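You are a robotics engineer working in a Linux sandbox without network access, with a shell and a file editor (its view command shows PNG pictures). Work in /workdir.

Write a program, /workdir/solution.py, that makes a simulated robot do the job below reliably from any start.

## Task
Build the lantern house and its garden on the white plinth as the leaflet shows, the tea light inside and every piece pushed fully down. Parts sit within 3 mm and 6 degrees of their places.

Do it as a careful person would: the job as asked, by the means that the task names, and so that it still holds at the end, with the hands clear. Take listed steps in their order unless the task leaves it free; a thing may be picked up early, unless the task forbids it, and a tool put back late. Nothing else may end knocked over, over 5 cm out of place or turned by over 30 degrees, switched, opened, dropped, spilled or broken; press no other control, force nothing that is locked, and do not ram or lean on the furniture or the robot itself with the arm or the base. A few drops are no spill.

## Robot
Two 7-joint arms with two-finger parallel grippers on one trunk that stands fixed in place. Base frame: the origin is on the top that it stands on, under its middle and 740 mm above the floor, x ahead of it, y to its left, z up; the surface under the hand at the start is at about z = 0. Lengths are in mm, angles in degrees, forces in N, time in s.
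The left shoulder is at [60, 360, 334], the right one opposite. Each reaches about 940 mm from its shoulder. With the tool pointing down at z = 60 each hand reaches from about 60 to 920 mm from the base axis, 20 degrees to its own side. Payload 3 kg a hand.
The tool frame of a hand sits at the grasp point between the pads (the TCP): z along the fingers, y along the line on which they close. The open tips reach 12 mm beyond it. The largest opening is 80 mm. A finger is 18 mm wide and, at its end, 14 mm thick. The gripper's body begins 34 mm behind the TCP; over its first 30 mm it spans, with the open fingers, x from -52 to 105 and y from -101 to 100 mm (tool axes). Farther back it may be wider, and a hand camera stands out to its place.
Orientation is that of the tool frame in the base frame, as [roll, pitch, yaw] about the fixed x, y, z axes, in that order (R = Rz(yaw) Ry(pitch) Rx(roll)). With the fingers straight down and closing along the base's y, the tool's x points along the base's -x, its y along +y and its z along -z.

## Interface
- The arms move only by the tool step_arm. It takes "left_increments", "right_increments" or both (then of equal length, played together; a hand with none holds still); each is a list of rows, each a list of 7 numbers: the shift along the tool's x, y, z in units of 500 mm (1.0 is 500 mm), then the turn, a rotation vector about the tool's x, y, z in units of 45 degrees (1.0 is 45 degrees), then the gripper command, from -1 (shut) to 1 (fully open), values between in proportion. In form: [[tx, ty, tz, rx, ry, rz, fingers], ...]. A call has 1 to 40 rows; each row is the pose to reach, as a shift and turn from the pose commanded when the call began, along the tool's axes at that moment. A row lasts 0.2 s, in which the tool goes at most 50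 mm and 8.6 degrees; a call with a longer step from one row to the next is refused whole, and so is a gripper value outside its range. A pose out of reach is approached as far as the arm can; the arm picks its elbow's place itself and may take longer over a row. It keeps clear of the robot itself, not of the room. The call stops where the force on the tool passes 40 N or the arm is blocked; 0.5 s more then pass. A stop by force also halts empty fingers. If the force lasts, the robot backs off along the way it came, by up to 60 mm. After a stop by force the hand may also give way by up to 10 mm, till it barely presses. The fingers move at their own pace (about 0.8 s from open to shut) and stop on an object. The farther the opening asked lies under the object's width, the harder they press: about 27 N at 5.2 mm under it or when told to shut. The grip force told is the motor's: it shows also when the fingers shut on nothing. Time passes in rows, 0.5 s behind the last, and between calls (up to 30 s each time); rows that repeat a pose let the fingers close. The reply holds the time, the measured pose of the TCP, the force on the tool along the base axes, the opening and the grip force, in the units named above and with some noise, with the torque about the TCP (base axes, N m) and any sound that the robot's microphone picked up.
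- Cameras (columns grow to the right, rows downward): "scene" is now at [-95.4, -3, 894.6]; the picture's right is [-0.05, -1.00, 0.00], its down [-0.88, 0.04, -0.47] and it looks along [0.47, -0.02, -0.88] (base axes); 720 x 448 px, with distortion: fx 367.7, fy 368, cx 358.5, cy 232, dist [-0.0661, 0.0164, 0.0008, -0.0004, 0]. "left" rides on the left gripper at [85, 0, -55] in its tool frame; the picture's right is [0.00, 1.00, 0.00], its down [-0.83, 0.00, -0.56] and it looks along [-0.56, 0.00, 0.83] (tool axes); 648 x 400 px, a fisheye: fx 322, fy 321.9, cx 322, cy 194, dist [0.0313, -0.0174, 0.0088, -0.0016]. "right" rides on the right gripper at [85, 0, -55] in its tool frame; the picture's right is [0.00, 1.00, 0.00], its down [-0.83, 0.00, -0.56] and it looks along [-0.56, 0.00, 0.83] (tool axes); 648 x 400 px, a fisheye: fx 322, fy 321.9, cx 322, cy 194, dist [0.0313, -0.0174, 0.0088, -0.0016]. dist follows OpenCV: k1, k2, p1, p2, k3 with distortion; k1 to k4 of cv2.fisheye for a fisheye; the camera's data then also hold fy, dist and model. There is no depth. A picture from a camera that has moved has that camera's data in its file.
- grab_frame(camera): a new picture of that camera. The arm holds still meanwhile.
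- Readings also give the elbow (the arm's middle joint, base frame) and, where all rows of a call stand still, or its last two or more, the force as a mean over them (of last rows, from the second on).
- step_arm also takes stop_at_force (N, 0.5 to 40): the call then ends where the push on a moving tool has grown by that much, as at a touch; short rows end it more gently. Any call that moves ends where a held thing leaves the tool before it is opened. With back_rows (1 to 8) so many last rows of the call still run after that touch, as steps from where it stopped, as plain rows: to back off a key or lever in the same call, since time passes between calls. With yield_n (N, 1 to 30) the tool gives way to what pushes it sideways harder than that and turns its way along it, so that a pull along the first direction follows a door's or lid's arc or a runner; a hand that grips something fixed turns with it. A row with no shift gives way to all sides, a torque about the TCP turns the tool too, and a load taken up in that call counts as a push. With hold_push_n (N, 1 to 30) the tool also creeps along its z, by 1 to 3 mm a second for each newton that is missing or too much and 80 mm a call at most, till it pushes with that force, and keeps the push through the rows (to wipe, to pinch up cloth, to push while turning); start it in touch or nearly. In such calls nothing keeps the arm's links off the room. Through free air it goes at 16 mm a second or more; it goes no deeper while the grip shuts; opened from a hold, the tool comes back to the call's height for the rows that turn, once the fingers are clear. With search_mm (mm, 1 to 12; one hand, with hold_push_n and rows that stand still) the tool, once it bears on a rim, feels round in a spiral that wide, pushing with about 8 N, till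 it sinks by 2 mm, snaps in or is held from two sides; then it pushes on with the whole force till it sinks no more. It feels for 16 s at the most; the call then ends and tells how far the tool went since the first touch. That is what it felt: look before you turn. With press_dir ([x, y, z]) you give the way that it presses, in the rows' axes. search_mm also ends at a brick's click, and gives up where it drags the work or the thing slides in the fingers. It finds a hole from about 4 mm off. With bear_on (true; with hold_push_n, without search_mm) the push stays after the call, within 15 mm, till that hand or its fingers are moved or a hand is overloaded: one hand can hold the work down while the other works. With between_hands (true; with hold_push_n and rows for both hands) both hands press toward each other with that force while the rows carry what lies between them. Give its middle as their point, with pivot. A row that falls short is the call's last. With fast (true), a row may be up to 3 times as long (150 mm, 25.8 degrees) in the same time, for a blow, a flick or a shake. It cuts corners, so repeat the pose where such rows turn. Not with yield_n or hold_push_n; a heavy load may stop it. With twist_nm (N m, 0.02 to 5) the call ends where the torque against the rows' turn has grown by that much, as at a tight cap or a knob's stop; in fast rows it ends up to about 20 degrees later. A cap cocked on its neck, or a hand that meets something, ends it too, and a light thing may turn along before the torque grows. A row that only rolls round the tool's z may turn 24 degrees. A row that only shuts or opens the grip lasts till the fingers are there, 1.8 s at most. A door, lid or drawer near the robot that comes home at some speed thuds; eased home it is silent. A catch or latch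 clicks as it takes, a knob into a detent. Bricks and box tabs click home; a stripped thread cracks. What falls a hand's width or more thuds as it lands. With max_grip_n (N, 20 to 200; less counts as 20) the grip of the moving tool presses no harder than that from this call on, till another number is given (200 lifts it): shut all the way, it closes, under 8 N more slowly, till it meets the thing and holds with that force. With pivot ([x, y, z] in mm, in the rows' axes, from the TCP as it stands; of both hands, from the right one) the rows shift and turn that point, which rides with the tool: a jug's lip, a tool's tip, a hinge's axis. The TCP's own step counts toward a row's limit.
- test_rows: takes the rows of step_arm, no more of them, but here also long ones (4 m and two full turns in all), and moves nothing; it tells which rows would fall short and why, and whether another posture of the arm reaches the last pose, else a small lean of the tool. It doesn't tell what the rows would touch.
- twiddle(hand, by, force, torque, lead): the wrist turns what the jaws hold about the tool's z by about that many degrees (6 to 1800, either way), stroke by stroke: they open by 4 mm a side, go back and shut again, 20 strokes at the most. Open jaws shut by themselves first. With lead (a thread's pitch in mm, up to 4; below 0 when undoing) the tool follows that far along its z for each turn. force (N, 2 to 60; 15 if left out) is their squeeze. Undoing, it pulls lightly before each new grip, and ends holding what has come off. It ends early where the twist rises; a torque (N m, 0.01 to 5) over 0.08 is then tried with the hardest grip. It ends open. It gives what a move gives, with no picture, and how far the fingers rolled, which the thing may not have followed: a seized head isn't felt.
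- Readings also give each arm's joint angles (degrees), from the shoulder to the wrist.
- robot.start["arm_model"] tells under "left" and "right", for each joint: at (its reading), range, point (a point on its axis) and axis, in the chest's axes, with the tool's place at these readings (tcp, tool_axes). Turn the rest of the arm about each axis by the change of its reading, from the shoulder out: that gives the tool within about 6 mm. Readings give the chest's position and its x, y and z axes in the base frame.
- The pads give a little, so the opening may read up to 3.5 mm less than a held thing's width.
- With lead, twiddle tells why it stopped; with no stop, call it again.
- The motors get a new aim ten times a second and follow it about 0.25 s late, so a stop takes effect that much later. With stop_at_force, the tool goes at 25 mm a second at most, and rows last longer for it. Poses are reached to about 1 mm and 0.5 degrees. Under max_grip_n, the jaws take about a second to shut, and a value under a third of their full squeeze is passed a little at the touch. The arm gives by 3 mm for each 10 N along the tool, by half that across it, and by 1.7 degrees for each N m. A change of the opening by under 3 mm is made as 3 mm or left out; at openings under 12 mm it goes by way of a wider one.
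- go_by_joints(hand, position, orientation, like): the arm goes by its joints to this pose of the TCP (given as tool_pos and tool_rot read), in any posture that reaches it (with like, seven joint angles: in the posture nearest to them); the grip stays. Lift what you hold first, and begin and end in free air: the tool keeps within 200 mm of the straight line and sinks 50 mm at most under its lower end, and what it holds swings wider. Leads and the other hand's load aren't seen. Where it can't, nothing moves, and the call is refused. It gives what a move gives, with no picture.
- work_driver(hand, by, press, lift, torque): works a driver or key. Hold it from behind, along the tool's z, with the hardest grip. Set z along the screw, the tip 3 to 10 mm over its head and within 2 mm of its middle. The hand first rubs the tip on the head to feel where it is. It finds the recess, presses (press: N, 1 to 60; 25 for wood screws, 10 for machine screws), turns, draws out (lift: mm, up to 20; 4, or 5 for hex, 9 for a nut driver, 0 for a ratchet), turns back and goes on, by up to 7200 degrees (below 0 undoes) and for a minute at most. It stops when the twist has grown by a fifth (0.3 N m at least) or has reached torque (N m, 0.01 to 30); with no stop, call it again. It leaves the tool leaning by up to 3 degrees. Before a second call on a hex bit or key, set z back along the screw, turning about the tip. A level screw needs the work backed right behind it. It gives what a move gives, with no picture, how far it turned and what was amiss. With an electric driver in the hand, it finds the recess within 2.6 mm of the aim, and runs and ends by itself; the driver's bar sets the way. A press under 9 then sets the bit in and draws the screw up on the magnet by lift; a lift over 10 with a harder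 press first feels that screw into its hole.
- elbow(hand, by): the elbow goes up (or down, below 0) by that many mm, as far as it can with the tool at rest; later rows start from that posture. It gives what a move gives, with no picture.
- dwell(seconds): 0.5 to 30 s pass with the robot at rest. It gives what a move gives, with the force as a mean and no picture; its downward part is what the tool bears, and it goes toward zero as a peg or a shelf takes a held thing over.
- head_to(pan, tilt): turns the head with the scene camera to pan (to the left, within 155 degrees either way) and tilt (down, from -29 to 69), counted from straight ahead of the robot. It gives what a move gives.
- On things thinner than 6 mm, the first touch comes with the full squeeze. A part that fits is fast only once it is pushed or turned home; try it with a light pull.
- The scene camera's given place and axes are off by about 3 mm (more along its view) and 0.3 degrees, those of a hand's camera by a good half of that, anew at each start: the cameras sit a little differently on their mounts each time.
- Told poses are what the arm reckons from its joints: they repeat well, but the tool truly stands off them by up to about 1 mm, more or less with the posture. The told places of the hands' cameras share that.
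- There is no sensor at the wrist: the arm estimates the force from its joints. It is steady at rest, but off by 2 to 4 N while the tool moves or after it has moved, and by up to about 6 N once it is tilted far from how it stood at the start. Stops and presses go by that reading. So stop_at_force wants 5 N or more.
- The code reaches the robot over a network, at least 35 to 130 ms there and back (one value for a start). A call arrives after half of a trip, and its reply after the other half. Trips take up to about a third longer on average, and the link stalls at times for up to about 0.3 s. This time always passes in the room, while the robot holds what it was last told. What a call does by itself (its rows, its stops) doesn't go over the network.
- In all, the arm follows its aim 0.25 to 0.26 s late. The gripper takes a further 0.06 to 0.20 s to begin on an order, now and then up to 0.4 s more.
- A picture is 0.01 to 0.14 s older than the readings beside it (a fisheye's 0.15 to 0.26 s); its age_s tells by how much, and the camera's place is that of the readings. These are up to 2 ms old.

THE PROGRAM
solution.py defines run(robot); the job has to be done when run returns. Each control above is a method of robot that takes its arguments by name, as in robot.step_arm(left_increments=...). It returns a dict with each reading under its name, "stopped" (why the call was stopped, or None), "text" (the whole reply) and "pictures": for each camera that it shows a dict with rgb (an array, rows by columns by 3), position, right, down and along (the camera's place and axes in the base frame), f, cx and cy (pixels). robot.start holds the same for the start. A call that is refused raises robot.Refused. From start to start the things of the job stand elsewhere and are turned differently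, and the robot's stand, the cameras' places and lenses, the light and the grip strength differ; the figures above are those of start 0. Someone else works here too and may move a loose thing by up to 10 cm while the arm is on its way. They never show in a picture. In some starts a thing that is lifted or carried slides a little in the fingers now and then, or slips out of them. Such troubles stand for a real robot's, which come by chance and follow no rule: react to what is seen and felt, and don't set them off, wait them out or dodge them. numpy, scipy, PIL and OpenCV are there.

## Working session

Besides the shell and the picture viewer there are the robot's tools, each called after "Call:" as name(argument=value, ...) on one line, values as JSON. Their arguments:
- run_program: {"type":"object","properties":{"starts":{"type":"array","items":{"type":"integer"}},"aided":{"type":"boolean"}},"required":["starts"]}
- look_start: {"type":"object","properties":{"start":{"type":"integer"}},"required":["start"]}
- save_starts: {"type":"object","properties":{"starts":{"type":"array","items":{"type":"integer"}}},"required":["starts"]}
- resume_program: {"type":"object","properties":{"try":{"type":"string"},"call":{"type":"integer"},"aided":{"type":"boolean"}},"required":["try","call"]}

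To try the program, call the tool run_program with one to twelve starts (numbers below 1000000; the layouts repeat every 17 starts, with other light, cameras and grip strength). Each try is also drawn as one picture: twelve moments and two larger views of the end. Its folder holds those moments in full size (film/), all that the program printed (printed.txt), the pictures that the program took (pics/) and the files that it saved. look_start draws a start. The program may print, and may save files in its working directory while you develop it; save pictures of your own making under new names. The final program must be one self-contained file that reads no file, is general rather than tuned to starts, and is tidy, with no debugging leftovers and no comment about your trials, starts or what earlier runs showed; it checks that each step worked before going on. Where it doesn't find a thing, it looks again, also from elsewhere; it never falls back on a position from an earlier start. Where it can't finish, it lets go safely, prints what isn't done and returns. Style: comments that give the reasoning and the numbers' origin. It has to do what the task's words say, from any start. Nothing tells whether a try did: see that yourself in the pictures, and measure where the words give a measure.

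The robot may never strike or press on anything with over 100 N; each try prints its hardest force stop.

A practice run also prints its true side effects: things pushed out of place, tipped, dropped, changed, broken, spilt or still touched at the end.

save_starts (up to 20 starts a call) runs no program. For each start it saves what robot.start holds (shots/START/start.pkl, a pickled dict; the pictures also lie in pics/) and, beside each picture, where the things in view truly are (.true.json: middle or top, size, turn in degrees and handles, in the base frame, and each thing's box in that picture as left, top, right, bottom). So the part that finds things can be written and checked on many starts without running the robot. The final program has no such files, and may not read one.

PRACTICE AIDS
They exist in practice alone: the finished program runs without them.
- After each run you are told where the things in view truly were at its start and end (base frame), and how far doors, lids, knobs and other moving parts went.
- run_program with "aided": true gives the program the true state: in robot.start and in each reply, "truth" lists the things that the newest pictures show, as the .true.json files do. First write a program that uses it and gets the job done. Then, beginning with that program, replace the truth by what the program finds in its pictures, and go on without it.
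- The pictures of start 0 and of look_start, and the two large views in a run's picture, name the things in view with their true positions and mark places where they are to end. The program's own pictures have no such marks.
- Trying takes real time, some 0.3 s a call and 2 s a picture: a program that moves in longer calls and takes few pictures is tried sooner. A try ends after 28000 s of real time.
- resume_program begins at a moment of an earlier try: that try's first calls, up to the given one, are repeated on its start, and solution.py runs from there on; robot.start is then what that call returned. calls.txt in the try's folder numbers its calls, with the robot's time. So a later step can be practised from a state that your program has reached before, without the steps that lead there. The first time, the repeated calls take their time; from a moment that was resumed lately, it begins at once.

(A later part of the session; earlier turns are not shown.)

Call:
run_program(starts=[1020,1021,1022,1023,1024,1025,1026,1027,1028,1029,1030,1031])

```text
start 1020: the program ran to its end; ended at 1077 s after 607 calls; force stops 0; side effects: none; picture: runs/048_start1020/film.png
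truly, at the start (base frame, mm): house plinth middle [409.0, 40.0, 11.0], turned -89.0 degrees; battery tea light middle [175.0, 249.0, 19.0], turned 171.0 degrees; door gable middle [440.0, 295.0, 62.0], turned -90.0 degrees; window gable middle [505.0, 295.0, 62.0], turned -90.0 degrees; side wall middle [310.0, 295.0, 36.0], turned -90.0 degrees; dark fir half middle [375.0, 425.0, 47.0], turned -90.0 degrees; pale fir half middle [440.0, -335.0, 48.0], turned -90.0 degrees; picket fence middle [310.0, -335.0, 28.0], turned -90.0 degrees; side wall middle [375.0, 295.0, 36.0], turned -90.0 degrees; dark fir half middle [440.0, 425.0, 47.0], turned -90.0 degrees; pale fir half middle [500.0, -335.0, 48.0], turned -90.0 degrees; picket fence middle [370.0, -335.0, 28.0], turned -90.0 degrees; house roof middle [429.0, -200.0, 41.0], turned 50.0 degrees; brick chimney middle [314.0, -252.0, 30.0], turned -168.0 degrees; wooden snowman middle [317.0, -137.0, 42.0], turned 46.0 degrees; parts board middle [380.0, -260.0, 10.0], turned -90.0 degrees
truly, at the end (base frame, mm): house plinth middle [410.0, 42.0, 11.0], turned -89.0 degrees; door gable middle [396.0, 42.0, 60.0], turned -90.0 degrees; window gable middle [468.0, 42.0, 60.0], turned -90.0 degrees; side wall middle [432.0, 2.0, 46.0], turned -179.0 degrees; dark fir half middle [451.0, -60.0, 45.0], turned 91.0 degrees; pale fir half middle [451.0, -60.0, 58.0], turned -180.0 degrees; picket fence middle [342.0, -7.0, 26.0], turned -89.0 degrees; side wall middle [432.0, 82.0, 46.0], turned -179.0 degrees; dark fir half middle [449.0, 144.0, 45.0], turned -89.0 degrees; pale fir half middle [449.0, 144.0, 58.0], turned 1.0 degrees; picket fence middle [342.0, 89.0, 26.0], turned -89.0 degrees; house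 roof middle [432.0, 42.0, 103.0], turned 91.0 degrees; brick chimney middle [432.0, 42.0, 134.0], turned -89.0 degrees; wooden snowman middle [376.0, -63.0, 42.0], turned 53.0 degrees; parts board middle [377.0, 350.0, 10.0], turned -90.0 degrees; parts board middle [380.0, -260.0, 10.0], turned -90.0 degrees
The lantern house and its garden are built.

start 1021: the program ran to its end; ended at 1286 s after 727 calls; force stops 0; side effects: none; picture: runs/048_start1021/film.png
truly, at the start (base frame, mm): house plinth middle [293.0, -21.0, 11.0], turned 1.0 degrees; battery tea light middle [217.0, 243.0, 24.0], turned 114.0 degrees; door gable middle [440.0, 245.0, 62.0], turned -90.0 degrees; window gable middle [505.0, 245.0, 62.0], turned -90.0 degrees; side wall middle [310.0, 245.0, 36.0], turned -90.0 degrees; dark fir half middle [375.0, 375.0, 47.0], turned -90.0 degrees; pale fir half middle [440.0, -385.0, 48.0], turned -90.0 degrees; picket fence middle [310.0, -385.0, 28.0], turned -90.0 degrees; side wall middle [375.0, 245.0, 36.0], turned -90.0 degrees; dark fir half middle [440.0, 375.0, 47.0], turned -90.0 degrees; pale fir half middle [500.0, -385.0, 48.0], turned -90.0 degrees; picket fence middle [370.0, -385.0, 28.0], turned -90.0 degrees; house roof middle [440.0, -260.0, 41.0], turned -90.0 degrees; brick chimney middle [551.0, -341.0, 12.0], turned -121.0 degrees; wooden snowman middle [334.0, -150.0, 13.0], turned -21.0 degrees; house leaflet middle [630.0, -5.0, 133.0], turned -90.0 degrees
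truly, at the end (base frame, mm): house plinth middle [293.0, -21.0, 11.0], turned 1.0 degrees; door gable middle [293.0, -35.0, 60.0], turned -179.0 degrees; window gable middle [292.0, 37.0, 60.0], turned 1.0 degrees; side wall middle [333.0, 2.0, 46.0], turned -89.0 degrees; dark fir half middle [394.0, 21.0, 45.0], turned 1.0 degrees; pale fir half middle [394.0, 22.0, 58.0], turned -89.0 degrees; picket fence middle [343.0, -88.0, 26.0], turned -179.0 degrees; side wall middle [253.0, 0.0, 46.0], turned -89.0 degrees; dark fir half middle [190.0, 17.0, 45.0], turned 1.0 degrees; pale fir half middle [191.0, 17.0, 58.0], turned -89.0 degrees; picket fence middle [247.0, -90.0, 26.0], turned -179.0 degrees; house roof middle [293.0, 1.0, 103.0], turned 1.0 degrees; brick chimney middle [293.0, 1.0, 134.0], turned 1.0 degrees; wooden snowman middle [399.0, -54.0, 42.0], turned -177.0 degrees; parts board middle [380.0, -310.0, 10.0], turned -90.0 degrees; parts board middle [376.0, 300.0, 10.0], turned -90.0 degrees
Trying again, as there was no room to grip the chimney.
Trying again, as the left arm did not arrive (stopped (left hand): the held thing left the tool; the commanded pose is now the measured one).
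The lantern house and its garden are built.

start 1022: the program ran to its end; ended at 1100 s after 635 calls; force stops 0; side effects: none; picture: runs/048_start1022/film.png
truly, at the start (base frame, mm): house plinth middle [284.0, -58.0, 11.0], turned -15.0 degrees; battery tea light middle [200.0, 239.0, 27.0], turned 177.0 degrees; door gable middle [390.0, 195.0, 62.0], turned -90.0 degrees; window gable middle [455.0, 195.0, 62.0], turned -90.0 degrees; side wall middle [260.0, 195.0, 36.0], turned -90.0 degrees; dark fir half middle [325.0, 325.0, 47.0], turned -90.0 degrees; pale fir half middle [390.0, -435.0, 48.0], turned -90.0 degrees; picket fence middle [260.0, -435.0, 28.0], turned -90.0 degrees; side wall middle [325.0, 195.0, 36.0], turned -90.0 degrees; dark fir half middle [390.0, 325.0, 47.0], turned -90.0 degrees; pale fir half middle [450.0, -435.0, 48.0], turned -90.0 degrees; picket fence middle [320.0, -435.0, 28.0], turned -90.0 degrees; house roof middle [374.0, -287.0, 41.0], turned -73.0 degrees; brick chimney middle [255.0, -335.0, 30.0], turned -90.0 degrees; wooden snowman middle [291.0, -427.0, 42.0], turned 175.0 degrees; house leaflet middle [586.0, -55.0, 133.0], turned -91.0 degrees
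truly, at the end (base frame, mm): house plinth middle [285.0, -58.0, 11.0], turned -15.0 degrees; door gable middle [281.0, -72.0, 60.0], turned -15.0 degrees; window gable middle [300.0, -2.0, 60.0], turned -15.0 degrees; side wall middle [330.0, -47.0, 46.0], turned -105.0 degrees; dark fir half middle [394.0, -47.0, 45.0], turned -16.0 degrees; pale fir half middle [394.0, -46.0, 58.0], turned -105.0 degrees; picket fence middle [313.0, -136.0, 26.0], turned -15.0 degrees; side wall middle [252.0, -27.0, 46.0], turned -105.0 degrees; dark fir half middle [197.0, 8.0, 45.0], turned -15.0 degrees; pale fir half middle [197.0, 8.0, 58.0], turned -105.0 degrees; picket fence middle [221.0, -111.0, 26.0], turned 165.0 degrees; house roof middle [291.0, -37.0, 103.0], turned -15.0 degrees; brick chimney middle [291.0, -37.0, 134.0], turned -15.0 degrees; wooden snowman middle [377.0, -119.0, 42.0], turned 131.0 degrees; parts board middle [330.0, -360.0, 10.0], turned -90.0 degrees
The lantern house and its garden are built.

start 1023: the program ran to its end; ended at 1108 s after 631 calls; force stops 0; side effects: none; picture: runs/048_start1023/film.png
truly, at the start (base frame, mm): house plinth middle [299.0, -50.0, 11.0], turned -93.0 degrees; battery tea light middle [187.0, 193.0, 27.0], turned 91.0 degrees; door gable middle [390.0, 195.0, 62.0], turned -90.0 degrees; window gable middle [455.0, 195.0, 62.0], turned -90.0 degrees; side wall middle [260.0, 195.0, 36.0], turned -90.0 degrees; dark fir half middle [325.0, 325.0, 47.0], turned -90.0 degrees; pale fir half middle [390.0, -435.0, 48.0], turned -90.0 degrees; picket fence middle [260.0, -435.0, 28.0], turned -90.0 degrees; side wall middle [325.0, 195.0, 36.0], turned -90.0 degrees; dark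 fir half middle [390.0, 325.0, 47.0], turned -90.0 degrees; pale fir half middle [450.0, -435.0, 48.0], turned -90.0 degrees; picket fence middle [320.0, -435.0, 28.0], turned -90.0 degrees; house roof middle [390.0, -310.0, 41.0], turned -90.0 degrees; brick chimney middle [255.0, -335.0, 30.0], turned -90.0 degrees; wooden snowman middle [283.0, -265.0, 42.0], turned 167.0 degrees; house leaflet middle [580.0, -55.0, 133.0], turned -90.0 degrees
truly, at the end (base frame, mm): house plinth middle [299.0, -50.0, 11.0], turned -93.0 degrees; door gable middle [285.0, -49.0, 60.0], turned -92.0 degrees; window gable middle [357.0, -52.0, 60.0], turned -93.0 degrees; side wall middle [319.0, -91.0, 46.0], turned 177.0 degrees; dark fir half middle [334.0, -154.0, 45.0], turned -92.0 degrees; pale fir half middle [334.0, -154.0, 58.0], turned -2.0 degrees; picket fence middle [229.0, -94.0, 26.0], turned -92.0 degrees; dark fir half middle [344.0, 50.0, 45.0], turned 87.0 degrees; pale fir half middle [343.0, 50.0, 58.0], turned -3.0 degrees; picket fence middle [233.0, 1.0, 26.0], turned -93.0 degrees; house roof middle [321.0, -51.0, 103.0], turned -92.0 degrees; brick chimney middle [321.0, -51.0, 134.0], turned -92.0 degrees; wooden snowman middle [259.0, -153.0, 42.0], turned 165.0 degrees; parts board middle [330.0, -360.0, 10.0], turned -90.0 degrees
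The lantern house and its garden are built.

start 1024: the program ran to its end; ended at 1228 s after 654 calls; force stops 0; side effects: none; picture: runs/048_start1024/film.png
truly, at the start (base frame, mm): house plinth middle [247.0, -53.0, 11.0], turned 179.0 degrees; battery tea light middle [167.0, 158.0, 24.0], turned -115.0 degrees; door gable middle [389.0, 194.0, 62.0], turned -90.0 degrees; window gable middle [454.0, 194.0, 62.0], turned -90.0 degrees; side wall middle [259.0, 193.0, 36.0], turned -90.0 degrees; dark fir half middle [323.0, 323.0, 47.0], turned -90.0 degrees; pale fir half middle [390.0, -435.0, 48.0], turned -90.0 degrees; picket fence middle [260.0, -435.0, 28.0], turned -90.0 degrees; side wall middle [324.0, 193.0, 36.0], turned -90.0 degrees; dark fir half middle [388.0, 324.0, 47.0], turned -90.0 degrees; pale fir half middle [450.0, -435.0, 48.0], turned -90.0 degrees; picket fence middle [320.0, -435.0, 28.0], turned -90.0 degrees; house roof middle [390.0, -310.0, 41.0], turned -90.0 degrees; brick chimney middle [506.0, -429.0, 12.0], turned 111.0 degrees; wooden snowman middle [283.0, -224.0, 34.0], turned -120.0 degrees; house leaflet middle [580.0, -55.0, 133.0], turned -90.0 degrees
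truly, at the end (base frame, mm): house plinth middle [247.0, -53.0, 11.0], turned 179.0 degrees; door gable middle [247.0, -39.0, 60.0], turned 179.0 degrees; window gable middle [245.0, -111.0, 60.0], turned 179.0 degrees; side wall middle [206.0, -74.0, 46.0], turned -91.0 degrees; dark fir half middle [144.0, -90.0, 45.0], turned -1.0 degrees; pale fir half middle [144.0, -90.0, 58.0], turned 89.0 degrees; picket fence middle [201.0, 16.0, 26.0], turned -1.0 degrees; side wall middle [286.0, -76.0, 46.0], turned -91.0 degrees; dark fir half middle [348.0, -94.0, 45.0], turned -1.0 degrees; pale fir half middle [348.0, -94.0, 58.0], turned 89.0 degrees; picket fence middle [297.0, 14.0, 26.0], turned 179.0 degrees; house roof middle [246.0, -75.0, 103.0], turned 179.0 degrees; brick chimney middle [246.0, -75.0, 134.0], turned -1.0 degrees; wooden snowman middle [143.0, -16.0, 42.0], turned -142.0 degrees; parts board middle [330.0, -360.0, 10.0], turned -90.0 degrees
Trying again, as the plinth has moved.
The lantern house and its garden are built.

start 1025: the program ran to its end; ended at 1271 s after 687 calls; force stops 0; side effects: none; picture: runs/048_start1025/film.png
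truly, at the start (base frame, mm): house plinth middle [305.0, 58.0, 11.0], turned -161.0 degrees; battery tea light middle [228.0, 333.0, 24.0], turned 11.0 degrees; door gable middle [448.0, 352.0, 62.0], turned -86.0 degrees; window gable middle [512.0, 356.0, 62.0], turned -86.0 degrees; side wall middle [318.0, 343.0, 36.0], turned -86.0 degrees; dark fir half middle [374.0, 477.0, 47.0], turned -86.0 degrees; pale fir half middle [440.0, -335.0, 48.0], turned -90.0 degrees; picket fence middle [310.0, -335.0, 28.0], turned -90.0 degrees; side wall middle [383.0, 348.0, 36.0], turned -86.0 degrees; dark fir half middle [439.0, 482.0, 47.0], turned -86.0 degrees; pale fir half middle [500.0, -335.0, 48.0], turned -90.0 degrees; picket fence middle [370.0, -335.0, 28.0], turned -90.0 degrees; house roof middle [440.0, -210.0, 41.0], turned -90.0 degrees; brick chimney middle [305.0, -235.0, 30.0], turned -90.0 degrees; wooden snowman middle [354.0, -231.0, 42.0], turned -39.0 degrees; house leaflet middle [630.0, 45.0, 133.0], turned -90.0 degrees
truly, at the end (base frame, mm): house plinth middle [305.0, 58.0, 11.0], turned -161.0 degrees; door gable middle [301.0, 71.0, 60.0], turned -161.0 degrees; window gable middle [324.0, 3.0, 60.0], turned -161.0 degrees; side wall middle [274.0, 24.0, 46.0], turned -71.0 degrees; dark fir half middle [221.0, -13.0, 45.0], turned 19.0 degrees; pale fir half middle [221.0, -13.0, 58.0], turned -71.0 degrees; picket fence middle [238.0, 107.0, 26.0], turned 19.0 degrees; side wall middle [350.0, 50.0, 46.0], turned -72.0 degrees; dark fir half middle [414.0, 53.0, 45.0], turned -161.0 degrees; pale fir half middle [414.0, 53.0, 58.0], turned 109.0 degrees; picket fence middle [329.0, 138.0, 26.0], turned 19.0 degrees; house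 roof middle [312.0, 37.0, 103.0], turned -162.0 degrees; brick chimney middle [312.0, 37.0, 134.0], turned -162.0 degrees; wooden snowman middle [195.0, 57.0, 42.0], turned -112.0 degrees; parts board middle [386.0, 403.0, 10.0], turned -86.0 degrees; parts board middle [380.0, -260.0, 10.0], turned -90.0 degrees
Trying again, as the plinth has moved.
The lantern house and its garden are built.

start 1026: the program ran to its end; ended at 1364 s after 736 calls; force stops 0; side effects: none; picture: runs/048_start1026/film.png
truly, at the start (base frame, mm): house plinth middle [287.0, 27.0, 11.0], turned -167.0 degrees; battery tea light middle [215.0, 376.0, 27.0], turned 19.0 degrees; door gable middle [390.0, 295.0, 62.0], turned -90.0 degrees; window gable middle [455.0, 295.0, 62.0], turned -90.0 degrees; side wall middle [260.0, 295.0, 36.0], turned -90.0 degrees; dark fir half middle [325.0, 425.0, 47.0], turned -90.0 degrees; pale fir half middle [423.0, -389.0, 48.0], turned -87.0 degrees; picket fence middle [294.0, -396.0, 28.0], turned -87.0 degrees; side wall middle [325.0, 295.0, 36.0], turned -90.0 degrees; dark fir half middle [390.0, 425.0, 47.0], turned -90.0 degrees; pale fir half middle [483.0, -386.0, 48.0], turned -87.0 degrees; picket fence middle [354.0, -393.0, 28.0], turned -87.0 degrees; house roof middle [417.0, -264.0, 41.0], turned -87.0 degrees; brick chimney middle [313.0, -317.0, 30.0], turned -33.0 degrees; wooden snowman middle [280.0, -232.0, 43.0], turned -87.0 degrees; house leaflet middle [580.0, 45.0, 133.0], turned -90.0 degrees
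truly, at the end (base frame, mm): house plinth middle [287.0, 27.0, 11.0], turned -167.0 degrees; window gable middle [299.0, -29.0, 60.0], turned -167.0 degrees; side wall middle [253.0, -3.0, 46.0], turned -77.0 degrees; dark fir half middle [196.0, -34.0, 45.0], turned 13.0 degrees; pale fir half middle [196.0, -34.0, 58.0], turned -78.0 degrees; picket fence middle [226.0, 83.0, 26.0], turned 13.0 degrees; side wall middle [331.0, 15.0, 46.0], turned -77.0 degrees; dark fir half middle [395.0, 11.0, 45.0], turned -167.0 degrees; pale fir half middle [395.0, 11.0, 58.0], turned 103.0 degrees; picket fence middle [319.0, 104.0, 26.0], turned -167.0 degrees; house roof middle [292.0, 6.0, 103.0], turned -167.0 degrees; brick chimney middle [292.0, 6.0, 134.0], turned 13.0 degrees; wooden snowman middle [177.0, 38.0, 42.0], turned -127.0 degrees; parts board middle [330.0, 350.0, 10.0], turned -90.0 degrees; parts board middle [360.0, -317.0, 10.0], turned -87.0 degrees
Trying again, as the fingers missed the snowman.
The lantern house and its garden are built.

start 1027: the program ran to its end; ended at 1098 s after 643 calls; force stops 0; side effects: none; picture: runs/048_start1027/film.png
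truly, at the start (base frame, mm): house plinth middle [277.0, -92.0, 11.0], turned 29.0 degrees; battery tea light middle [149.0, 199.0, 19.0], turned 12.0 degrees; door gable middle [474.0, 196.0, 62.0], turned -90.0 degrees; window gable middle [539.0, 196.0, 62.0], turned -90.0 degrees; side wall middle [344.0, 197.0, 36.0], turned -90.0 degrees; dark fir half middle [410.0, 327.0, 47.0], turned -90.0 degrees; pale fir half middle [440.0, -485.0, 48.0], turned -90.0 degrees; picket fence middle [310.0, -485.0, 28.0], turned -90.0 degrees; side wall middle [409.0, 197.0, 36.0], turned -90.0 degrees; dark fir half middle [475.0, 326.0, 47.0], turned -90.0 degrees; pale fir half middle [500.0, -485.0, 48.0], turned -90.0 degrees; picket fence middle [370.0, -485.0, 28.0], turned -90.0 degrees; house roof middle [449.0, -335.0, 41.0], turned -84.0 degrees; brick chimney middle [346.0, -422.0, 30.0], turned 117.0 degrees; wooden snowman middle [316.0, -276.0, 34.0], turned 126.0 degrees; house leaflet middle [630.0, -105.0, 133.0], turned -90.0 degrees
truly, at the end (base frame, mm): house plinth middle [277.0, -92.0, 11.0], turned 29.0 degrees; door gable middle [284.0, -105.0, 60.0], turned -151.0 degrees; window gable middle [249.0, -41.0, 60.0], turned -151.0 degrees; side wall middle [301.0, -54.0, 46.0], turned -61.0 degrees; dark fir half middle [347.0, -8.0, 45.0], turned -151.0 degrees; pale fir half middle [347.0, -7.0, 58.0], turned 119.0 degrees; picket fence middle [352.0, -129.0, 26.0], turned 29.0 degrees; side wall middle [231.0, -92.0, 46.0], turned -61.0 degrees; dark fir half middle [168.0, -106.0, 45.0], turned -151.0 degrees; pale fir half middle [168.0, -106.0, 58.0], turned -61.0 degrees; picket fence middle [267.0, -175.0, 26.0], turned -151.0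 degrees; house roof middle [266.0, -73.0, 103.0], turned -151.0 degrees; brick chimney middle [266.0, -73.0, 134.0], turned 29.0 degrees; wooden snowman middle [386.0, -72.0, 42.0], turned 159.0 degrees; parts board middle [380.0, -410.0, 10.0], turned -90.0 degrees
The lantern house and its garden are built.

start 1028: the program ran to its end; ended at 1139 s after 663 calls; force stops 0; side effects: none; picture: runs/048_start1028/film.png
truly, at the start (base frame, mm): house plinth middle [352.0, 33.0, 11.0], turned -86.0 degrees; battery tea light middle [274.0, 258.0, 27.0], turned 89.0 degrees; door gable middle [440.0, 295.0, 62.0], turned -90.0 degrees; window gable middle [505.0, 295.0, 62.0], turned -90.0 degrees; side wall middle [310.0, 295.0, 36.0], turned -90.0 degrees; dark fir half middle [375.0, 425.0, 47.0], turned -90.0 degrees; pale fir half middle [440.0, -335.0, 48.0], turned -90.0 degrees; picket fence middle [310.0, -335.0, 28.0], turned -90.0 degrees; side wall middle [375.0, 295.0, 36.0], turned -90.0 degrees; dark fir half middle [440.0, 425.0, 47.0], turned -90.0 degrees; pale fir half middle [500.0, -335.0, 48.0], turned -90.0 degrees; picket fence middle [370.0, -335.0, 28.0], turned -90.0 degrees; house roof middle [440.0, -210.0, 41.0], turned -90.0 degrees; brick chimney middle [347.0, -217.0, 30.0], turned 100.0 degrees; wooden snowman middle [346.0, -161.0, 42.0], turned 158.0 degrees; house leaflet middle [630.0, 45.0, 133.0], turned -90.0 degrees
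truly, at the end (base frame, mm): house plinth middle [353.0, 33.0, 11.0], turned -86.0 degrees; door gable middle [339.0, 32.0, 60.0], turned -86.0 degrees; window gable middle [410.0, 37.0, 60.0], turned -85.0 degrees; side wall middle [378.0, -5.0, 46.0], turned -176.0 degrees; dark fir half middle [400.0, -66.0, 45.0], turned 94.0 degrees; pale fir half middle [401.0, -66.0, 58.0], turned -175.0 degrees; picket fence middle [289.0, -21.0, 26.0], turned 94.0 degrees; side wall middle [371.0, 74.0, 46.0], turned -176.0 degrees; dark fir half middle [385.0, 138.0, 45.0], turned -86.0 degrees; pale fir half middle [385.0, 138.0, 58.0], turned -175.0 degrees; picket fence middle [281.0, 76.0, 26.0], turned -86.0 degrees; house roof middle [375.0, 34.0, 103.0], turned -86.0 degrees; brick chimney middle [375.0, 35.0, 134.0], turned 94.0 degrees; wooden snowman middle [326.0, -75.0, 42.0], turned 162.0 degrees; parts board middle [380.0, 350.0, 10.0], turned -90.0 degrees; parts board middle [380.0, -260.0, 10.0], turned -90.0 degrees
The lantern house and its garden are built.

start 1029: the program ran to its end; ended at 1186 s after 647 calls; force stops 0; side effects: none; picture: runs/048_start1029/film.png
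truly, at the start (base frame, mm): house plinth middle [279.0, 100.0, 11.0], turned -145.0 degrees; battery tea light middle [245.0, 504.0, 27.0], turned -22.0 degrees; door gable middle [437.0, 397.0, 62.0], turned -99.0 degrees; window gable middle [501.0, 388.0, 62.0], turned -99.0 degrees; side wall middle [308.0, 417.0, 36.0], turned -99.0 degrees; dark fir half middle [392.0, 536.0, 47.0], turned -99.0 degrees; pale fir half middle [440.0, -285.0, 48.0], turned -90.0 degrees; picket fence middle [310.0, -285.0, 28.0], turned -90.0 degrees; side wall middle [372.0, 407.0, 36.0], turned -99.0 degrees; dark fir half middle [456.0, 526.0, 47.0], turned -99.0 degrees; pale fir half middle [500.0, -285.0, 48.0], turned -90.0 degrees; picket fence middle [370.0, -285.0, 28.0], turned -90.0 degrees; house roof middle [440.0, -160.0, 41.0], turned -90.0 degrees; brick chimney middle [356.0, -216.0, 30.0], turned -147.0 degrees; wooden snowman middle [295.0, -213.0, 21.0], turned 177.0 degrees; house leaflet middle [630.0, 95.0, 133.0], turned -90.0 degrees
truly, at the end (base frame, mm): house plinth middle [279.0, 100.0, 11.0], turned -145.0 degrees; door gable middle [270.0, 111.0, 60.0], turned -145.0 degrees; window gable middle [312.0, 52.0, 60.0], turned -145.0 degrees; side wall middle [258.0, 59.0, 46.0], turned 125.0 degrees; dark fir half middle [218.0, 9.0, 45.0], turned -145.0 degrees; pale fir half middle [218.0, 8.0, 58.0], turned -55.0 degrees; picket fence middle [200.0, 128.0, 26.0], turned 35.0 degrees; side wall middle [324.0, 105.0, 46.0], turned 125.0 degrees; dark fir half middle [385.0, 126.0, 45.0], turned -145.0 degrees; pale fir half middle [385.0, 126.0, 58.0], turned -55.0 degrees; picket fence middle [279.0, 183.0, 26.0], turned -145.0 degrees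; house roof middle [291.0, 81.0, 103.0], turned -145.0 degrees; brick chimney middle [291.0, 81.0, 134.0], turned -145.0 degrees; wooden snowman middle [173.0, 68.0, 42.0], turned 9.0 degrees; parts board middle [382.0, 461.0, 10.0], turned -98.0 degrees
The lantern house and its garden are built.

start 1030: the program ran to its end; ended at 1264 s after 719 calls; force stops 0; side effects: none; picture: runs/048_start1030/film.png
truly, at the start (base frame, mm): house plinth middle [234.0, -103.0, 11.0], turned -86.0 degrees; battery tea light middle [167.0, 162.0, 24.0], turned 172.0 degrees; door gable middle [390.0, 145.0, 62.0], turned -90.0 degrees; window gable middle [455.0, 145.0, 62.0], turned -90.0 degrees; side wall middle [260.0, 145.0, 36.0], turned -90.0 degrees; dark fir half middle [325.0, 275.0, 47.0], turned -90.0 degrees; pale fir half middle [390.0, -485.0, 48.0], turned -90.0 degrees; picket fence middle [260.0, -485.0, 28.0], turned -90.0 degrees; side wall middle [325.0, 145.0, 36.0], turned -90.0 degrees; dark fir half middle [390.0, 275.0, 47.0], turned -90.0 degrees; pale fir half middle [450.0, -485.0, 48.0], turned -90.0 degrees; picket fence middle [320.0, -485.0, 28.0], turned -90.0 degrees; house roof middle [390.0, -360.0, 41.0], turned -90.0 degrees; brick chimney middle [505.0, -507.0, 12.0], turned -4.0 degrees; wooden snowman middle [301.0, -290.0, 42.0], turned 74.0 degrees; house leaflet middle [580.0, -105.0, 133.0], turned -90.0 degrees
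truly, at the end (base frame, mm): house plinth middle [234.0, -103.0, 11.0], turned -86.0 degrees; door gable middle [220.0, -104.0, 60.0], turned -87.0 degrees; window gable middle [292.0, -100.0, 60.0], turned -87.0 degrees; side wall middle [259.0, -142.0, 46.0], turned -176.0 degrees; dark fir half middle [281.0, -203.0, 45.0], turned 94.0 degrees; pale fir half middle [281.0, -203.0, 58.0], turned 4.0 degrees; picket fence middle [170.0, -155.0, 26.0], turned -86.0 degrees; dark fir half middle [267.0, 1.0, 45.0], turned 94.0 degrees; pale fir half middle [267.0, 1.0, 58.0], turned -176.0 degrees; picket fence middle [163.0, -60.0, 26.0], turned -86.0 degrees; house roof middle [257.0, -102.0, 103.0], turned -86.0 degrees; brick chimney middle [257.0, -102.0, 134.0], turned -86.0 degrees; wooden snowman middle [206.0, -211.0, 42.0], turned 78.0 degrees; parts board middle [330.0, -410.0, 10.0], turned -90.0 degrees
The lantern house and its garden are built.

start 1031: the program ran to its end; ended at 1041 s after 609 calls; force stops 0; side effects: none; picture: runs/048_start1031/film.png
truly, at the start (base frame, mm): house plinth middle [303.0, 5.0, 11.0], turned -14.0 degrees; battery tea light middle [198.0, 242.0, 19.0], turned 166.0 degrees; door gable middle [440.0, 245.0, 62.0], turned -90.0 degrees; window gable middle [505.0, 245.0, 62.0], turned -90.0 degrees; side wall middle [310.0, 245.0, 36.0], turned -90.0 degrees; dark fir half middle [375.0, 375.0, 47.0], turned -90.0 degrees; pale fir half middle [440.0, -385.0, 48.0], turned -90.0 degrees; picket fence middle [310.0, -385.0, 28.0], turned -90.0 degrees; side wall middle [375.0, 245.0, 36.0], turned -90.0 degrees; dark fir half middle [440.0, 375.0, 47.0], turned -90.0 degrees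; pale fir half middle [500.0, -385.0, 48.0], turned -90.0 degrees; picket fence middle [370.0, -385.0, 28.0], turned -90.0 degrees; house roof middle [406.0, -235.0, 41.0], turned -75.0 degrees; brick chimney middle [305.0, -285.0, 30.0], turned -90.0 degrees; wooden snowman middle [309.0, -175.0, 34.0], turned 159.0 degrees; house leaflet middle [638.0, -8.0, 133.0], turned -90.0 degrees
truly, at the end (base frame, mm): house plinth middle [303.0, 5.0, 11.0], turned -14.0 degrees; door gable middle [299.0, -8.0, 60.0], turned -14.0 degrees; window gable middle [317.0, 62.0, 60.0], turned -14.0 degrees; side wall middle [347.0, 17.0, 46.0], turned -104.0 degrees; dark fir half middle [412.0, 19.0, 45.0], turned -14.0 degrees; pale fir half middle [412.0, 19.0, 58.0], turned -104.0 degrees; picket fence middle [333.0, -72.0, 26.0], turned 165.0 degrees; side wall middle [270.0, 36.0, 46.0], turned -104.0 degrees; dark fir half middle [214.0, 70.0, 45.0], turned -14.0 degrees; pale fir half middle [214.0, 70.0, 58.0], turned -104.0 degrees; picket fence middle [240.0, -48.0, 26.0], turned -14.0 degrees; house roof middle [308.0, 27.0, 103.0], turned -14.0 degrees; brick chimney middle [308.0, 27.0, 134.0], turned 166.0 degrees; wooden snowman middle [396.0, -54.0, 42.0], turned 147.0 degrees; parts board middle [380.0, -310.0, 10.0], turned -90.0 degrees; parts board middle [380.0, 300.0, 10.0], turned -90.0 degrees
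The lantern house and its garden are built.
```

```bash
cd /workdir; md5sum solution.py /tmp/final_v1.py; ls runs | tail -15; for d in runs/048_*; do echo "== $d"; cat $d/printed.txt | tail -5; done
```

```text
76dcf07f723e383578778332bccb3bf0  solution.py
76dcf07f723e383578778332bccb3bf0  /tmp/final_v1.py
046_start0
046_start13
047_start0
048_start1020
048_start1021
048_start1022
048_start1023
048_start1024
048_start1025
048_start1026
048_start1027
048_start1028
048_start1029
048_start1030
048_start1031
== runs/048_start1020
The lantern house and its garden are built.
== runs/048_start1021
Trying again, as there was no room to grip the chimney.
Trying again, as the left arm did not arrive (stopped (left hand): the held thing left the tool; the commanded pose is now the measured one).
The lantern house and its garden are built.
== runs/048_start1022
The lantern house and its garden are built.
== runs/048_start1023
The lantern house and its garden are built.
== runs/048_start1024
Trying again, as the plinth has moved.
The lantern house and its garden are built.
== runs/048_start1025
Trying again, as the plinth has moved.
The lantern house and its garden are built.
== runs/048_start1026
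Trying again, as the fingers missed the snowman.
The lantern house and its garden are built.
== runs/048_start1027
The lantern house and its garden are built.
== runs/048_start1028
The lantern house and its garden are built.
== runs/048_start1029
The lantern house and its garden are built.
== runs/048_start1030
The lantern house and its garden are built.
== runs/048_start1031
The lantern house and its garden are built.
```

View /workdir/runs/048_start1021/film.png

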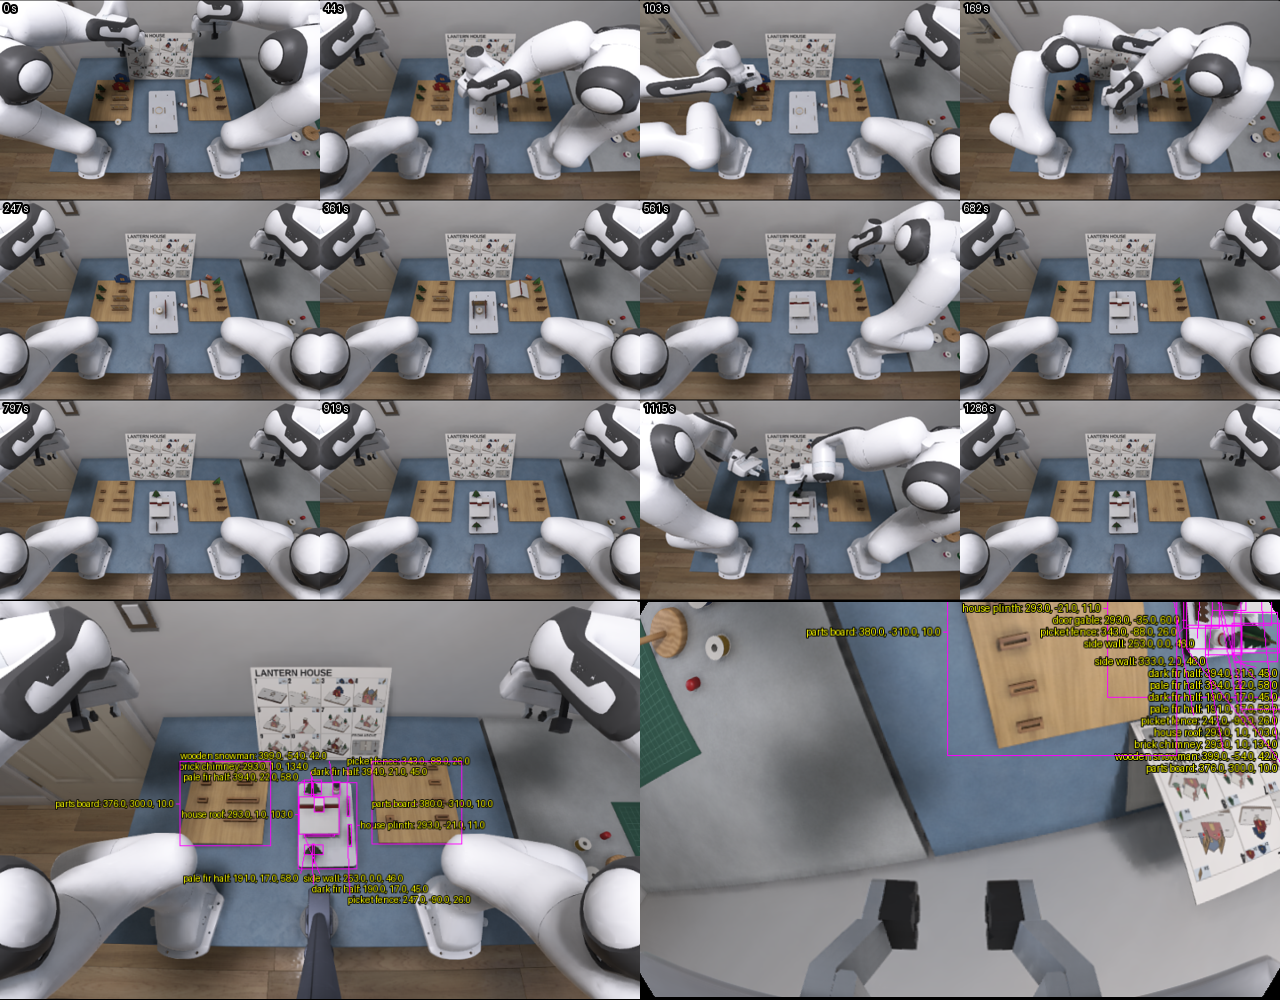

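```bash
cd /workdir; ls runs/048_start1021 runs/048_start1021/film; ls runs/048_start1021/pics | wc -l; ls runs/048_start1021/pics | tail -5; ls dev; head -5 runs/048_start1021/calls.txt; grep -n "left the tool" runs/048_start1021/calls.txt | head
```

```text
runs/048_start1021:
calls.txt
film
film.png
pics
printed.txt
solution.py

runs/048_start1021/film:
00_0s.png
01_44s.png
02_103s.png
03_169s.png
04_247s.png
05_361s.png
06_561s.png
07_682s.png
08_797s.png
09_919s.png
10_1115s.png
11_1286s.png
294
770_right.png
773_right.json
773_right.png
776_right.json
776_right.png
L.sh
a_head.py
b_kit.py
base0.py
c_fit.py
c_room.py
c_view.py
d_motion.py
e1.py
e2.py
e3.py
e4.py
e5.py
e6.py
e7.py
e7b.py
e8.py
e9.py
e_job.py
final.sh
ins.py
layouts.pkl
mk.sh
o.sh
off.py
sub.py
t1.py
t_find.py
t_hold.py
t_hold2.py
t_loc.py
t_mc.py
t_replay.py
t_sim.py
t_why.py
vis.py
x_aid.py
x_aided.py
x_drop.py
x_log.py
x_onestep.py
x_resume.py
x_truth.py
1 1.6 s step_arm
2 2.8 s step_arm
3 4.4 s go_by_joints
4 6.5 s go_by_joints
5 7.7 s head_to
```

Call:
run_program(starts=[1032,1033,1034,1035,1036])

```text
start 1032: the program ran to its end; ended at 1164 s after 637 calls; force stops 0; side effects: none; picture: runs/049_start1032/film.png
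truly, at the start (base frame, mm): house plinth middle [343.0, -87.0, 11.0], turned 6.0 degrees; battery tea light middle [132.0, 231.0, 19.0], turned 127.0 degrees; door gable middle [440.0, 145.0, 62.0], turned -90.0 degrees; window gable middle [505.0, 145.0, 62.0], turned -90.0 degrees; side wall middle [310.0, 145.0, 36.0], turned -90.0 degrees; dark fir half middle [375.0, 275.0, 47.0], turned -90.0 degrees; pale fir half middle [440.0, -485.0, 48.0], turned -90.0 degrees; picket fence middle [310.0, -485.0, 28.0], turned -90.0 degrees; side wall middle [375.0, 145.0, 36.0], turned -90.0 degrees; dark fir half middle [440.0, 275.0, 47.0], turned -90.0 degrees; pale fir half middle [500.0, -485.0, 48.0], turned -90.0 degrees; picket fence middle [370.0, -485.0, 28.0], turned -90.0 degrees; house roof middle [440.0, -360.0, 41.0], turned -90.0 degrees; brick chimney middle [529.0, -387.0, 30.0], turned -88.0 degrees; wooden snowman middle [316.0, -352.0, 42.0], turned 76.0 degrees; parts board middle [380.0, -410.0, 10.0], turned -90.0 degrees
truly, at the end (base frame, mm): house plinth middle [343.0, -87.0, 11.0], turned 6.0 degrees; door gable middle [345.0, -101.0, 60.0], turned -174.0 degrees; window gable middle [337.0, -29.0, 60.0], turned -174.0 degrees; side wall middle [380.0, -60.0, 46.0], turned -84.0 degrees; dark fir half middle [440.0, -36.0, 45.0], turned 6.0 degrees; pale fir half middle [441.0, -36.0, 58.0], turned 96.0 degrees; picket fence middle [398.0, -149.0, 26.0], turned -174.0 degrees; side wall middle [301.0, -69.0, 46.0], turned -84.0 degrees; dark fir half middle [237.0, -58.0, 45.0], turned 6.0 degrees; pale fir half middle [237.0, -58.0, 58.0], turned -84.0 degrees; picket fence middle [303.0, -160.0, 26.0], turned -173.0 degrees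; house roof middle [341.0, -64.0, 103.0], turned -174.0 degrees; brick chimney middle [341.0, -64.0, 134.0], turned 6.0 degrees; wooden snowman middle [451.0, -110.0, 42.0], turned 82.0 degrees; parts board middle [380.0, -410.0, 10.0], turned -90.0 degrees
Trying again, as the tea light has moved.
The lantern house and its garden are built.

start 1033: the program ran to its end; ended at 1342 s after 710 calls; force stops 0; side effects: none; picture: runs/049_start1033/film.png
truly, at the start (base frame, mm): house plinth middle [246.0, -112.0, 11.0], turned -173.0 degrees; battery tea light middle [209.0, 236.0, 27.0], turned -177.0 degrees; door gable middle [390.0, 195.0, 62.0], turned -90.0 degrees; window gable middle [455.0, 195.0, 62.0], turned -90.0 degrees; side wall middle [260.0, 195.0, 36.0], turned -90.0 degrees; dark fir half middle [325.0, 325.0, 47.0], turned -90.0 degrees; pale fir half middle [403.0, -484.0, 48.0], turned -86.0 degrees; picket fence middle [274.0, -493.0, 28.0], turned -86.0 degrees; side wall middle [325.0, 195.0, 36.0], turned -90.0 degrees; dark fir half middle [390.0, 325.0, 47.0], turned -90.0 degrees; pale fir half middle [463.0, -480.0, 48.0], turned -86.0 degrees; picket fence middle [333.0, -489.0, 28.0], turned -86.0 degrees; house roof middle [370.0, -362.0, 41.0], turned -109.0 degrees; brick chimney middle [262.0, -393.0, 30.0], turned -86.0 degrees; wooden snowman middle [257.0, -328.0, 43.0], turned -86.0 degrees; house leaflet middle [580.0, -55.0, 133.0], turned -90.0 degrees
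truly, at the end (base frame, mm): house plinth middle [246.0, -112.0, 11.0], turned -173.0 degrees; door gable middle [245.0, -99.0, 60.0], turned -173.0 degrees; window gable middle [254.0, -170.0, 60.0], turned -173.0 degrees; side wall middle [209.0, -139.0, 46.0], turned 97.0 degrees; dark fir half middle [150.0, -165.0, 45.0], turned 7.0 degrees; pale fir half middle [150.0, -165.0, 58.0], turned 97.0 degrees; picket fence middle [191.0, -51.0, 26.0], turned 7.0 degrees; side wall middle [289.0, -130.0, 46.0], turned -83.0 degrees; dark fir half middle [352.0, -140.0, 45.0], turned -173.0 degrees; pale fir half middle [352.0, -140.0, 58.0], turned 97.0 degrees; picket fence middle [286.0, -39.0, 26.0], turned 7.0 degrees; house roof middle [249.0, -135.0, 103.0], turned 7.0 degrees; brick chimney middle [249.0, -135.0, 134.0], turned -173.0 degrees; wooden snowman middle [138.0, -90.0, 42.0], turned -127.0 degrees; parts board middle [338.0, -413.0, 10.0], turned -86.0 degrees
The lantern house and its garden are built.

start 1034: the program ran to its end; ended at 1867 s after 996 calls; force stops 13, the hardest at 96 N; side effects: none; picture: runs/049_start1034/film.png
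truly, at the start (base frame, mm): house plinth middle [256.0, -65.0, 11.0], turned -16.0 degrees; battery tea light middle [152.0, 110.0, 19.0], turned 176.0 degrees; door gable middle [403.0, 257.0, 62.0], turned -90.0 degrees; window gable middle [468.0, 257.0, 62.0], turned -90.0 degrees; side wall middle [273.0, 258.0, 36.0], turned -90.0 degrees; dark fir half middle [339.0, 388.0, 47.0], turned -90.0 degrees; pale fir half middle [390.0, -435.0, 48.0], turned -90.0 degrees; picket fence middle [260.0, -435.0, 28.0], turned -90.0 degrees; side wall middle [338.0, 258.0, 36.0], turned -90.0 degrees; dark fir half middle [404.0, 387.0, 47.0], turned -90.0 degrees; pale fir half middle [450.0, -435.0, 48.0], turned -90.0 degrees; picket fence middle [320.0, -435.0, 28.0], turned -90.0 degrees; house roof middle [390.0, -285.0, 41.0], turned 31.0 degrees; brick chimney middle [327.0, -513.0, 12.0], turned 91.0 degrees; wooden snowman middle [258.0, -338.0, 21.0], turned 6.0 degrees; house leaflet middle [588.0, -61.0, 133.0], turned -89.0 degrees
truly, at the end (base frame, mm): house plinth middle [257.0, -64.0, 11.0], turned -16.0 degrees; door gable middle [253.0, -78.0, 60.0], turned 164.0 degrees; window gable middle [273.0, -9.0, 60.0], turned -15.0 degrees; side wall middle [301.0, -54.0, 46.0], turned -106.0 degrees; dark fir half middle [366.0, -54.0, 45.0], turned -16.0 degrees; pale fir half middle [366.0, -53.0, 58.0], turned -106.0 degrees; picket fence middle [284.0, -143.0, 26.0], turned -16.0 degrees; side wall middle [224.0, -33.0, 46.0], turned -106.0 degrees; dark fir half middle [169.0, 2.0, 45.0], turned -16.0 degrees; pale fir half middle [169.0, 2.0, 58.0], turned -106.0 degrees; picket fence middle [192.0, -117.0, 26.0], turned -15.0 degrees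; house roof middle [263.0, -44.0, 103.0], turned -16.0 degrees; brick chimney middle [263.0, -44.0, 134.0], turned -16.0 degrees; wooden snowman middle [348.0, -127.0, 42.0], turned 2.0 degrees; parts board middle [330.0, -360.0, 10.0], turned -90.0 degrees; parts board middle [344.0, 313.0, 10.0], turned -90.0 degrees
truly, parts that move: door lever turns from 0 (shut) to 40 (open) degrees: -0 at the start, -0 to -0 on the way, -0 at the end
Trying again, as the leaflet is not to be seen.
The lantern house and its garden are built.

start 1035: the program ran to its end; ended at 1321 s after 694 calls; force stops 1, the hardest at 40 N; side effects: none; picture: runs/049_start1035/film.png
truly, at the start (base frame, mm): house plinth middle [296.0, 82.0, 11.0], turned -88.0 degrees; door gable middle [390.0, 345.0, 62.0], turned -90.0 degrees; window gable middle [455.0, 345.0, 62.0], turned -90.0 degrees; side wall middle [260.0, 345.0, 36.0], turned -90.0 degrees; dark fir half middle [325.0, 475.0, 47.0], turned -90.0 degrees; pale fir half middle [390.0, -285.0, 48.0], turned -90.0 degrees; picket fence middle [260.0, -285.0, 28.0], turned -90.0 degrees; side wall middle [325.0, 345.0, 36.0], turned -90.0 degrees; dark fir half middle [390.0, 475.0, 47.0], turned -90.0 degrees; pale fir half middle [450.0, -285.0, 48.0], turned -90.0 degrees; picket fence middle [320.0, -285.0, 28.0], turned -90.0 degrees; house roof middle [390.0, -160.0, 41.0], turned -90.0 degrees; brick chimney middle [274.0, -198.0, 30.0], turned -114.0 degrees; wooden snowman middle [255.0, -120.0, 43.0], turned -90.0 degrees; house leaflet middle [580.0, 95.0, 133.0], turned -90.0 degrees; parts board middle [330.0, 400.0, 10.0], turned -90.0 degrees
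truly, at the end (base frame, mm): house plinth middle [297.0, 84.0, 11.0], turned -88.0 degrees; door gable middle [283.0, 84.0, 60.0], turned -88.0 degrees; window gable middle [355.0, 87.0, 60.0], turned -88.0 degrees; side wall middle [320.0, 45.0, 46.0], turned -178.0 degrees; dark fir half middle [341.0, -16.0, 45.0], turned 92.0 degrees; pale fir half middle [341.0, -16.0, 58.0], turned 3.0 degrees; picket fence middle [231.0, 33.0, 26.0], turned 92.0 degrees; side wall middle [317.0, 125.0, 46.0], turned -178.0 degrees; dark fir half middle [332.0, 188.0, 45.0], turned -88.0 degrees; pale fir half middle [332.0, 188.0, 58.0], turned -178.0 degrees; picket fence middle [227.0, 129.0, 26.0], turned -88.0 degrees; house roof middle [318.0, 85.0, 103.0], turned -88.0 degrees; brick chimney middle [318.0, 85.0, 134.0], turned -88.0 degrees; wooden snowman middle [266.0, -22.0, 42.0], turned -88.0 degrees; parts board middle [329.0, 400.0, 10.0], turned -90.0 degrees
The lantern house and its garden are built.

start 1036: the program ran to its end; ended at 1178 s after 659 calls; force stops 0; side effects: none; picture: runs/049_start1036/film.png
truly, at the start (base frame, mm): house plinth middle [263.0, 27.0, 11.0], turned 15.0 degrees; battery tea light middle [215.0, 238.0, 23.0], turned 129.0 degrees; door gable middle [440.0, 245.0, 62.0], turned -90.0 degrees; window gable middle [505.0, 245.0, 62.0], turned -90.0 degrees; side wall middle [310.0, 245.0, 36.0], turned -90.0 degrees; dark fir half middle [375.0, 375.0, 47.0], turned -90.0 degrees; pale fir half middle [440.0, -385.0, 48.0], turned -90.0 degrees; picket fence middle [310.0, -385.0, 28.0], turned -90.0 degrees; side wall middle [375.0, 245.0, 36.0], turned -90.0 degrees; dark fir half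 middle [440.0, 375.0, 47.0], turned -90.0 degrees; pale fir half middle [500.0, -385.0, 48.0], turned -90.0 degrees; picket fence middle [370.0, -385.0, 28.0], turned -90.0 degrees; house roof middle [449.0, -241.0, 41.0], turned -104.0 degrees; brick chimney middle [334.0, -464.0, 12.0], turned -93.0 degrees; wooden snowman middle [500.0, -505.0, 13.0], turned 180.0 degrees; house leaflet middle [630.0, -5.0, 133.0], turned -90.0 degrees
truly, at the end (base frame, mm): house plinth middle [263.0, 27.0, 11.0], turned 15.0 degrees; door gable middle [266.0, 14.0, 60.0], turned -165.0 degrees; side wall middle [296.0, 58.0, 46.0], turned -75.0 degrees; dark fir half middle [351.0, 92.0, 45.0], turned 15.0 degrees; pale fir half middle [350.0, 92.0, 58.0], turned -75.0 degrees; picket fence middle [327.0, -26.0, 26.0], turned -165.0 degrees; side wall middle [218.0, 38.0, 46.0], turned -75.0 degrees; dark fir half middle [154.0, 40.0, 45.0], turned 15.0 degrees; pale fir half middle [154.0, 40.0, 58.0], turned -75.0 degrees; picket fence middle [234.0, -51.0, 26.0], turned 15.0 degrees; house roof middle [257.0, 48.0, 103.0], turned -165.0 degrees; brick chimney middle [257.0, 48.0, 134.0], turned -165.0 degrees; wooden snowman middle [373.0, 20.0, 42.0], turned -54.0 degrees; parts board middle [380.0, -310.0, 10.0], turned -90.0 degrees; parts board middle [380.0, 300.0, 10.0], turned -90.0 degrees
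The lantern house and its garden are built.
```

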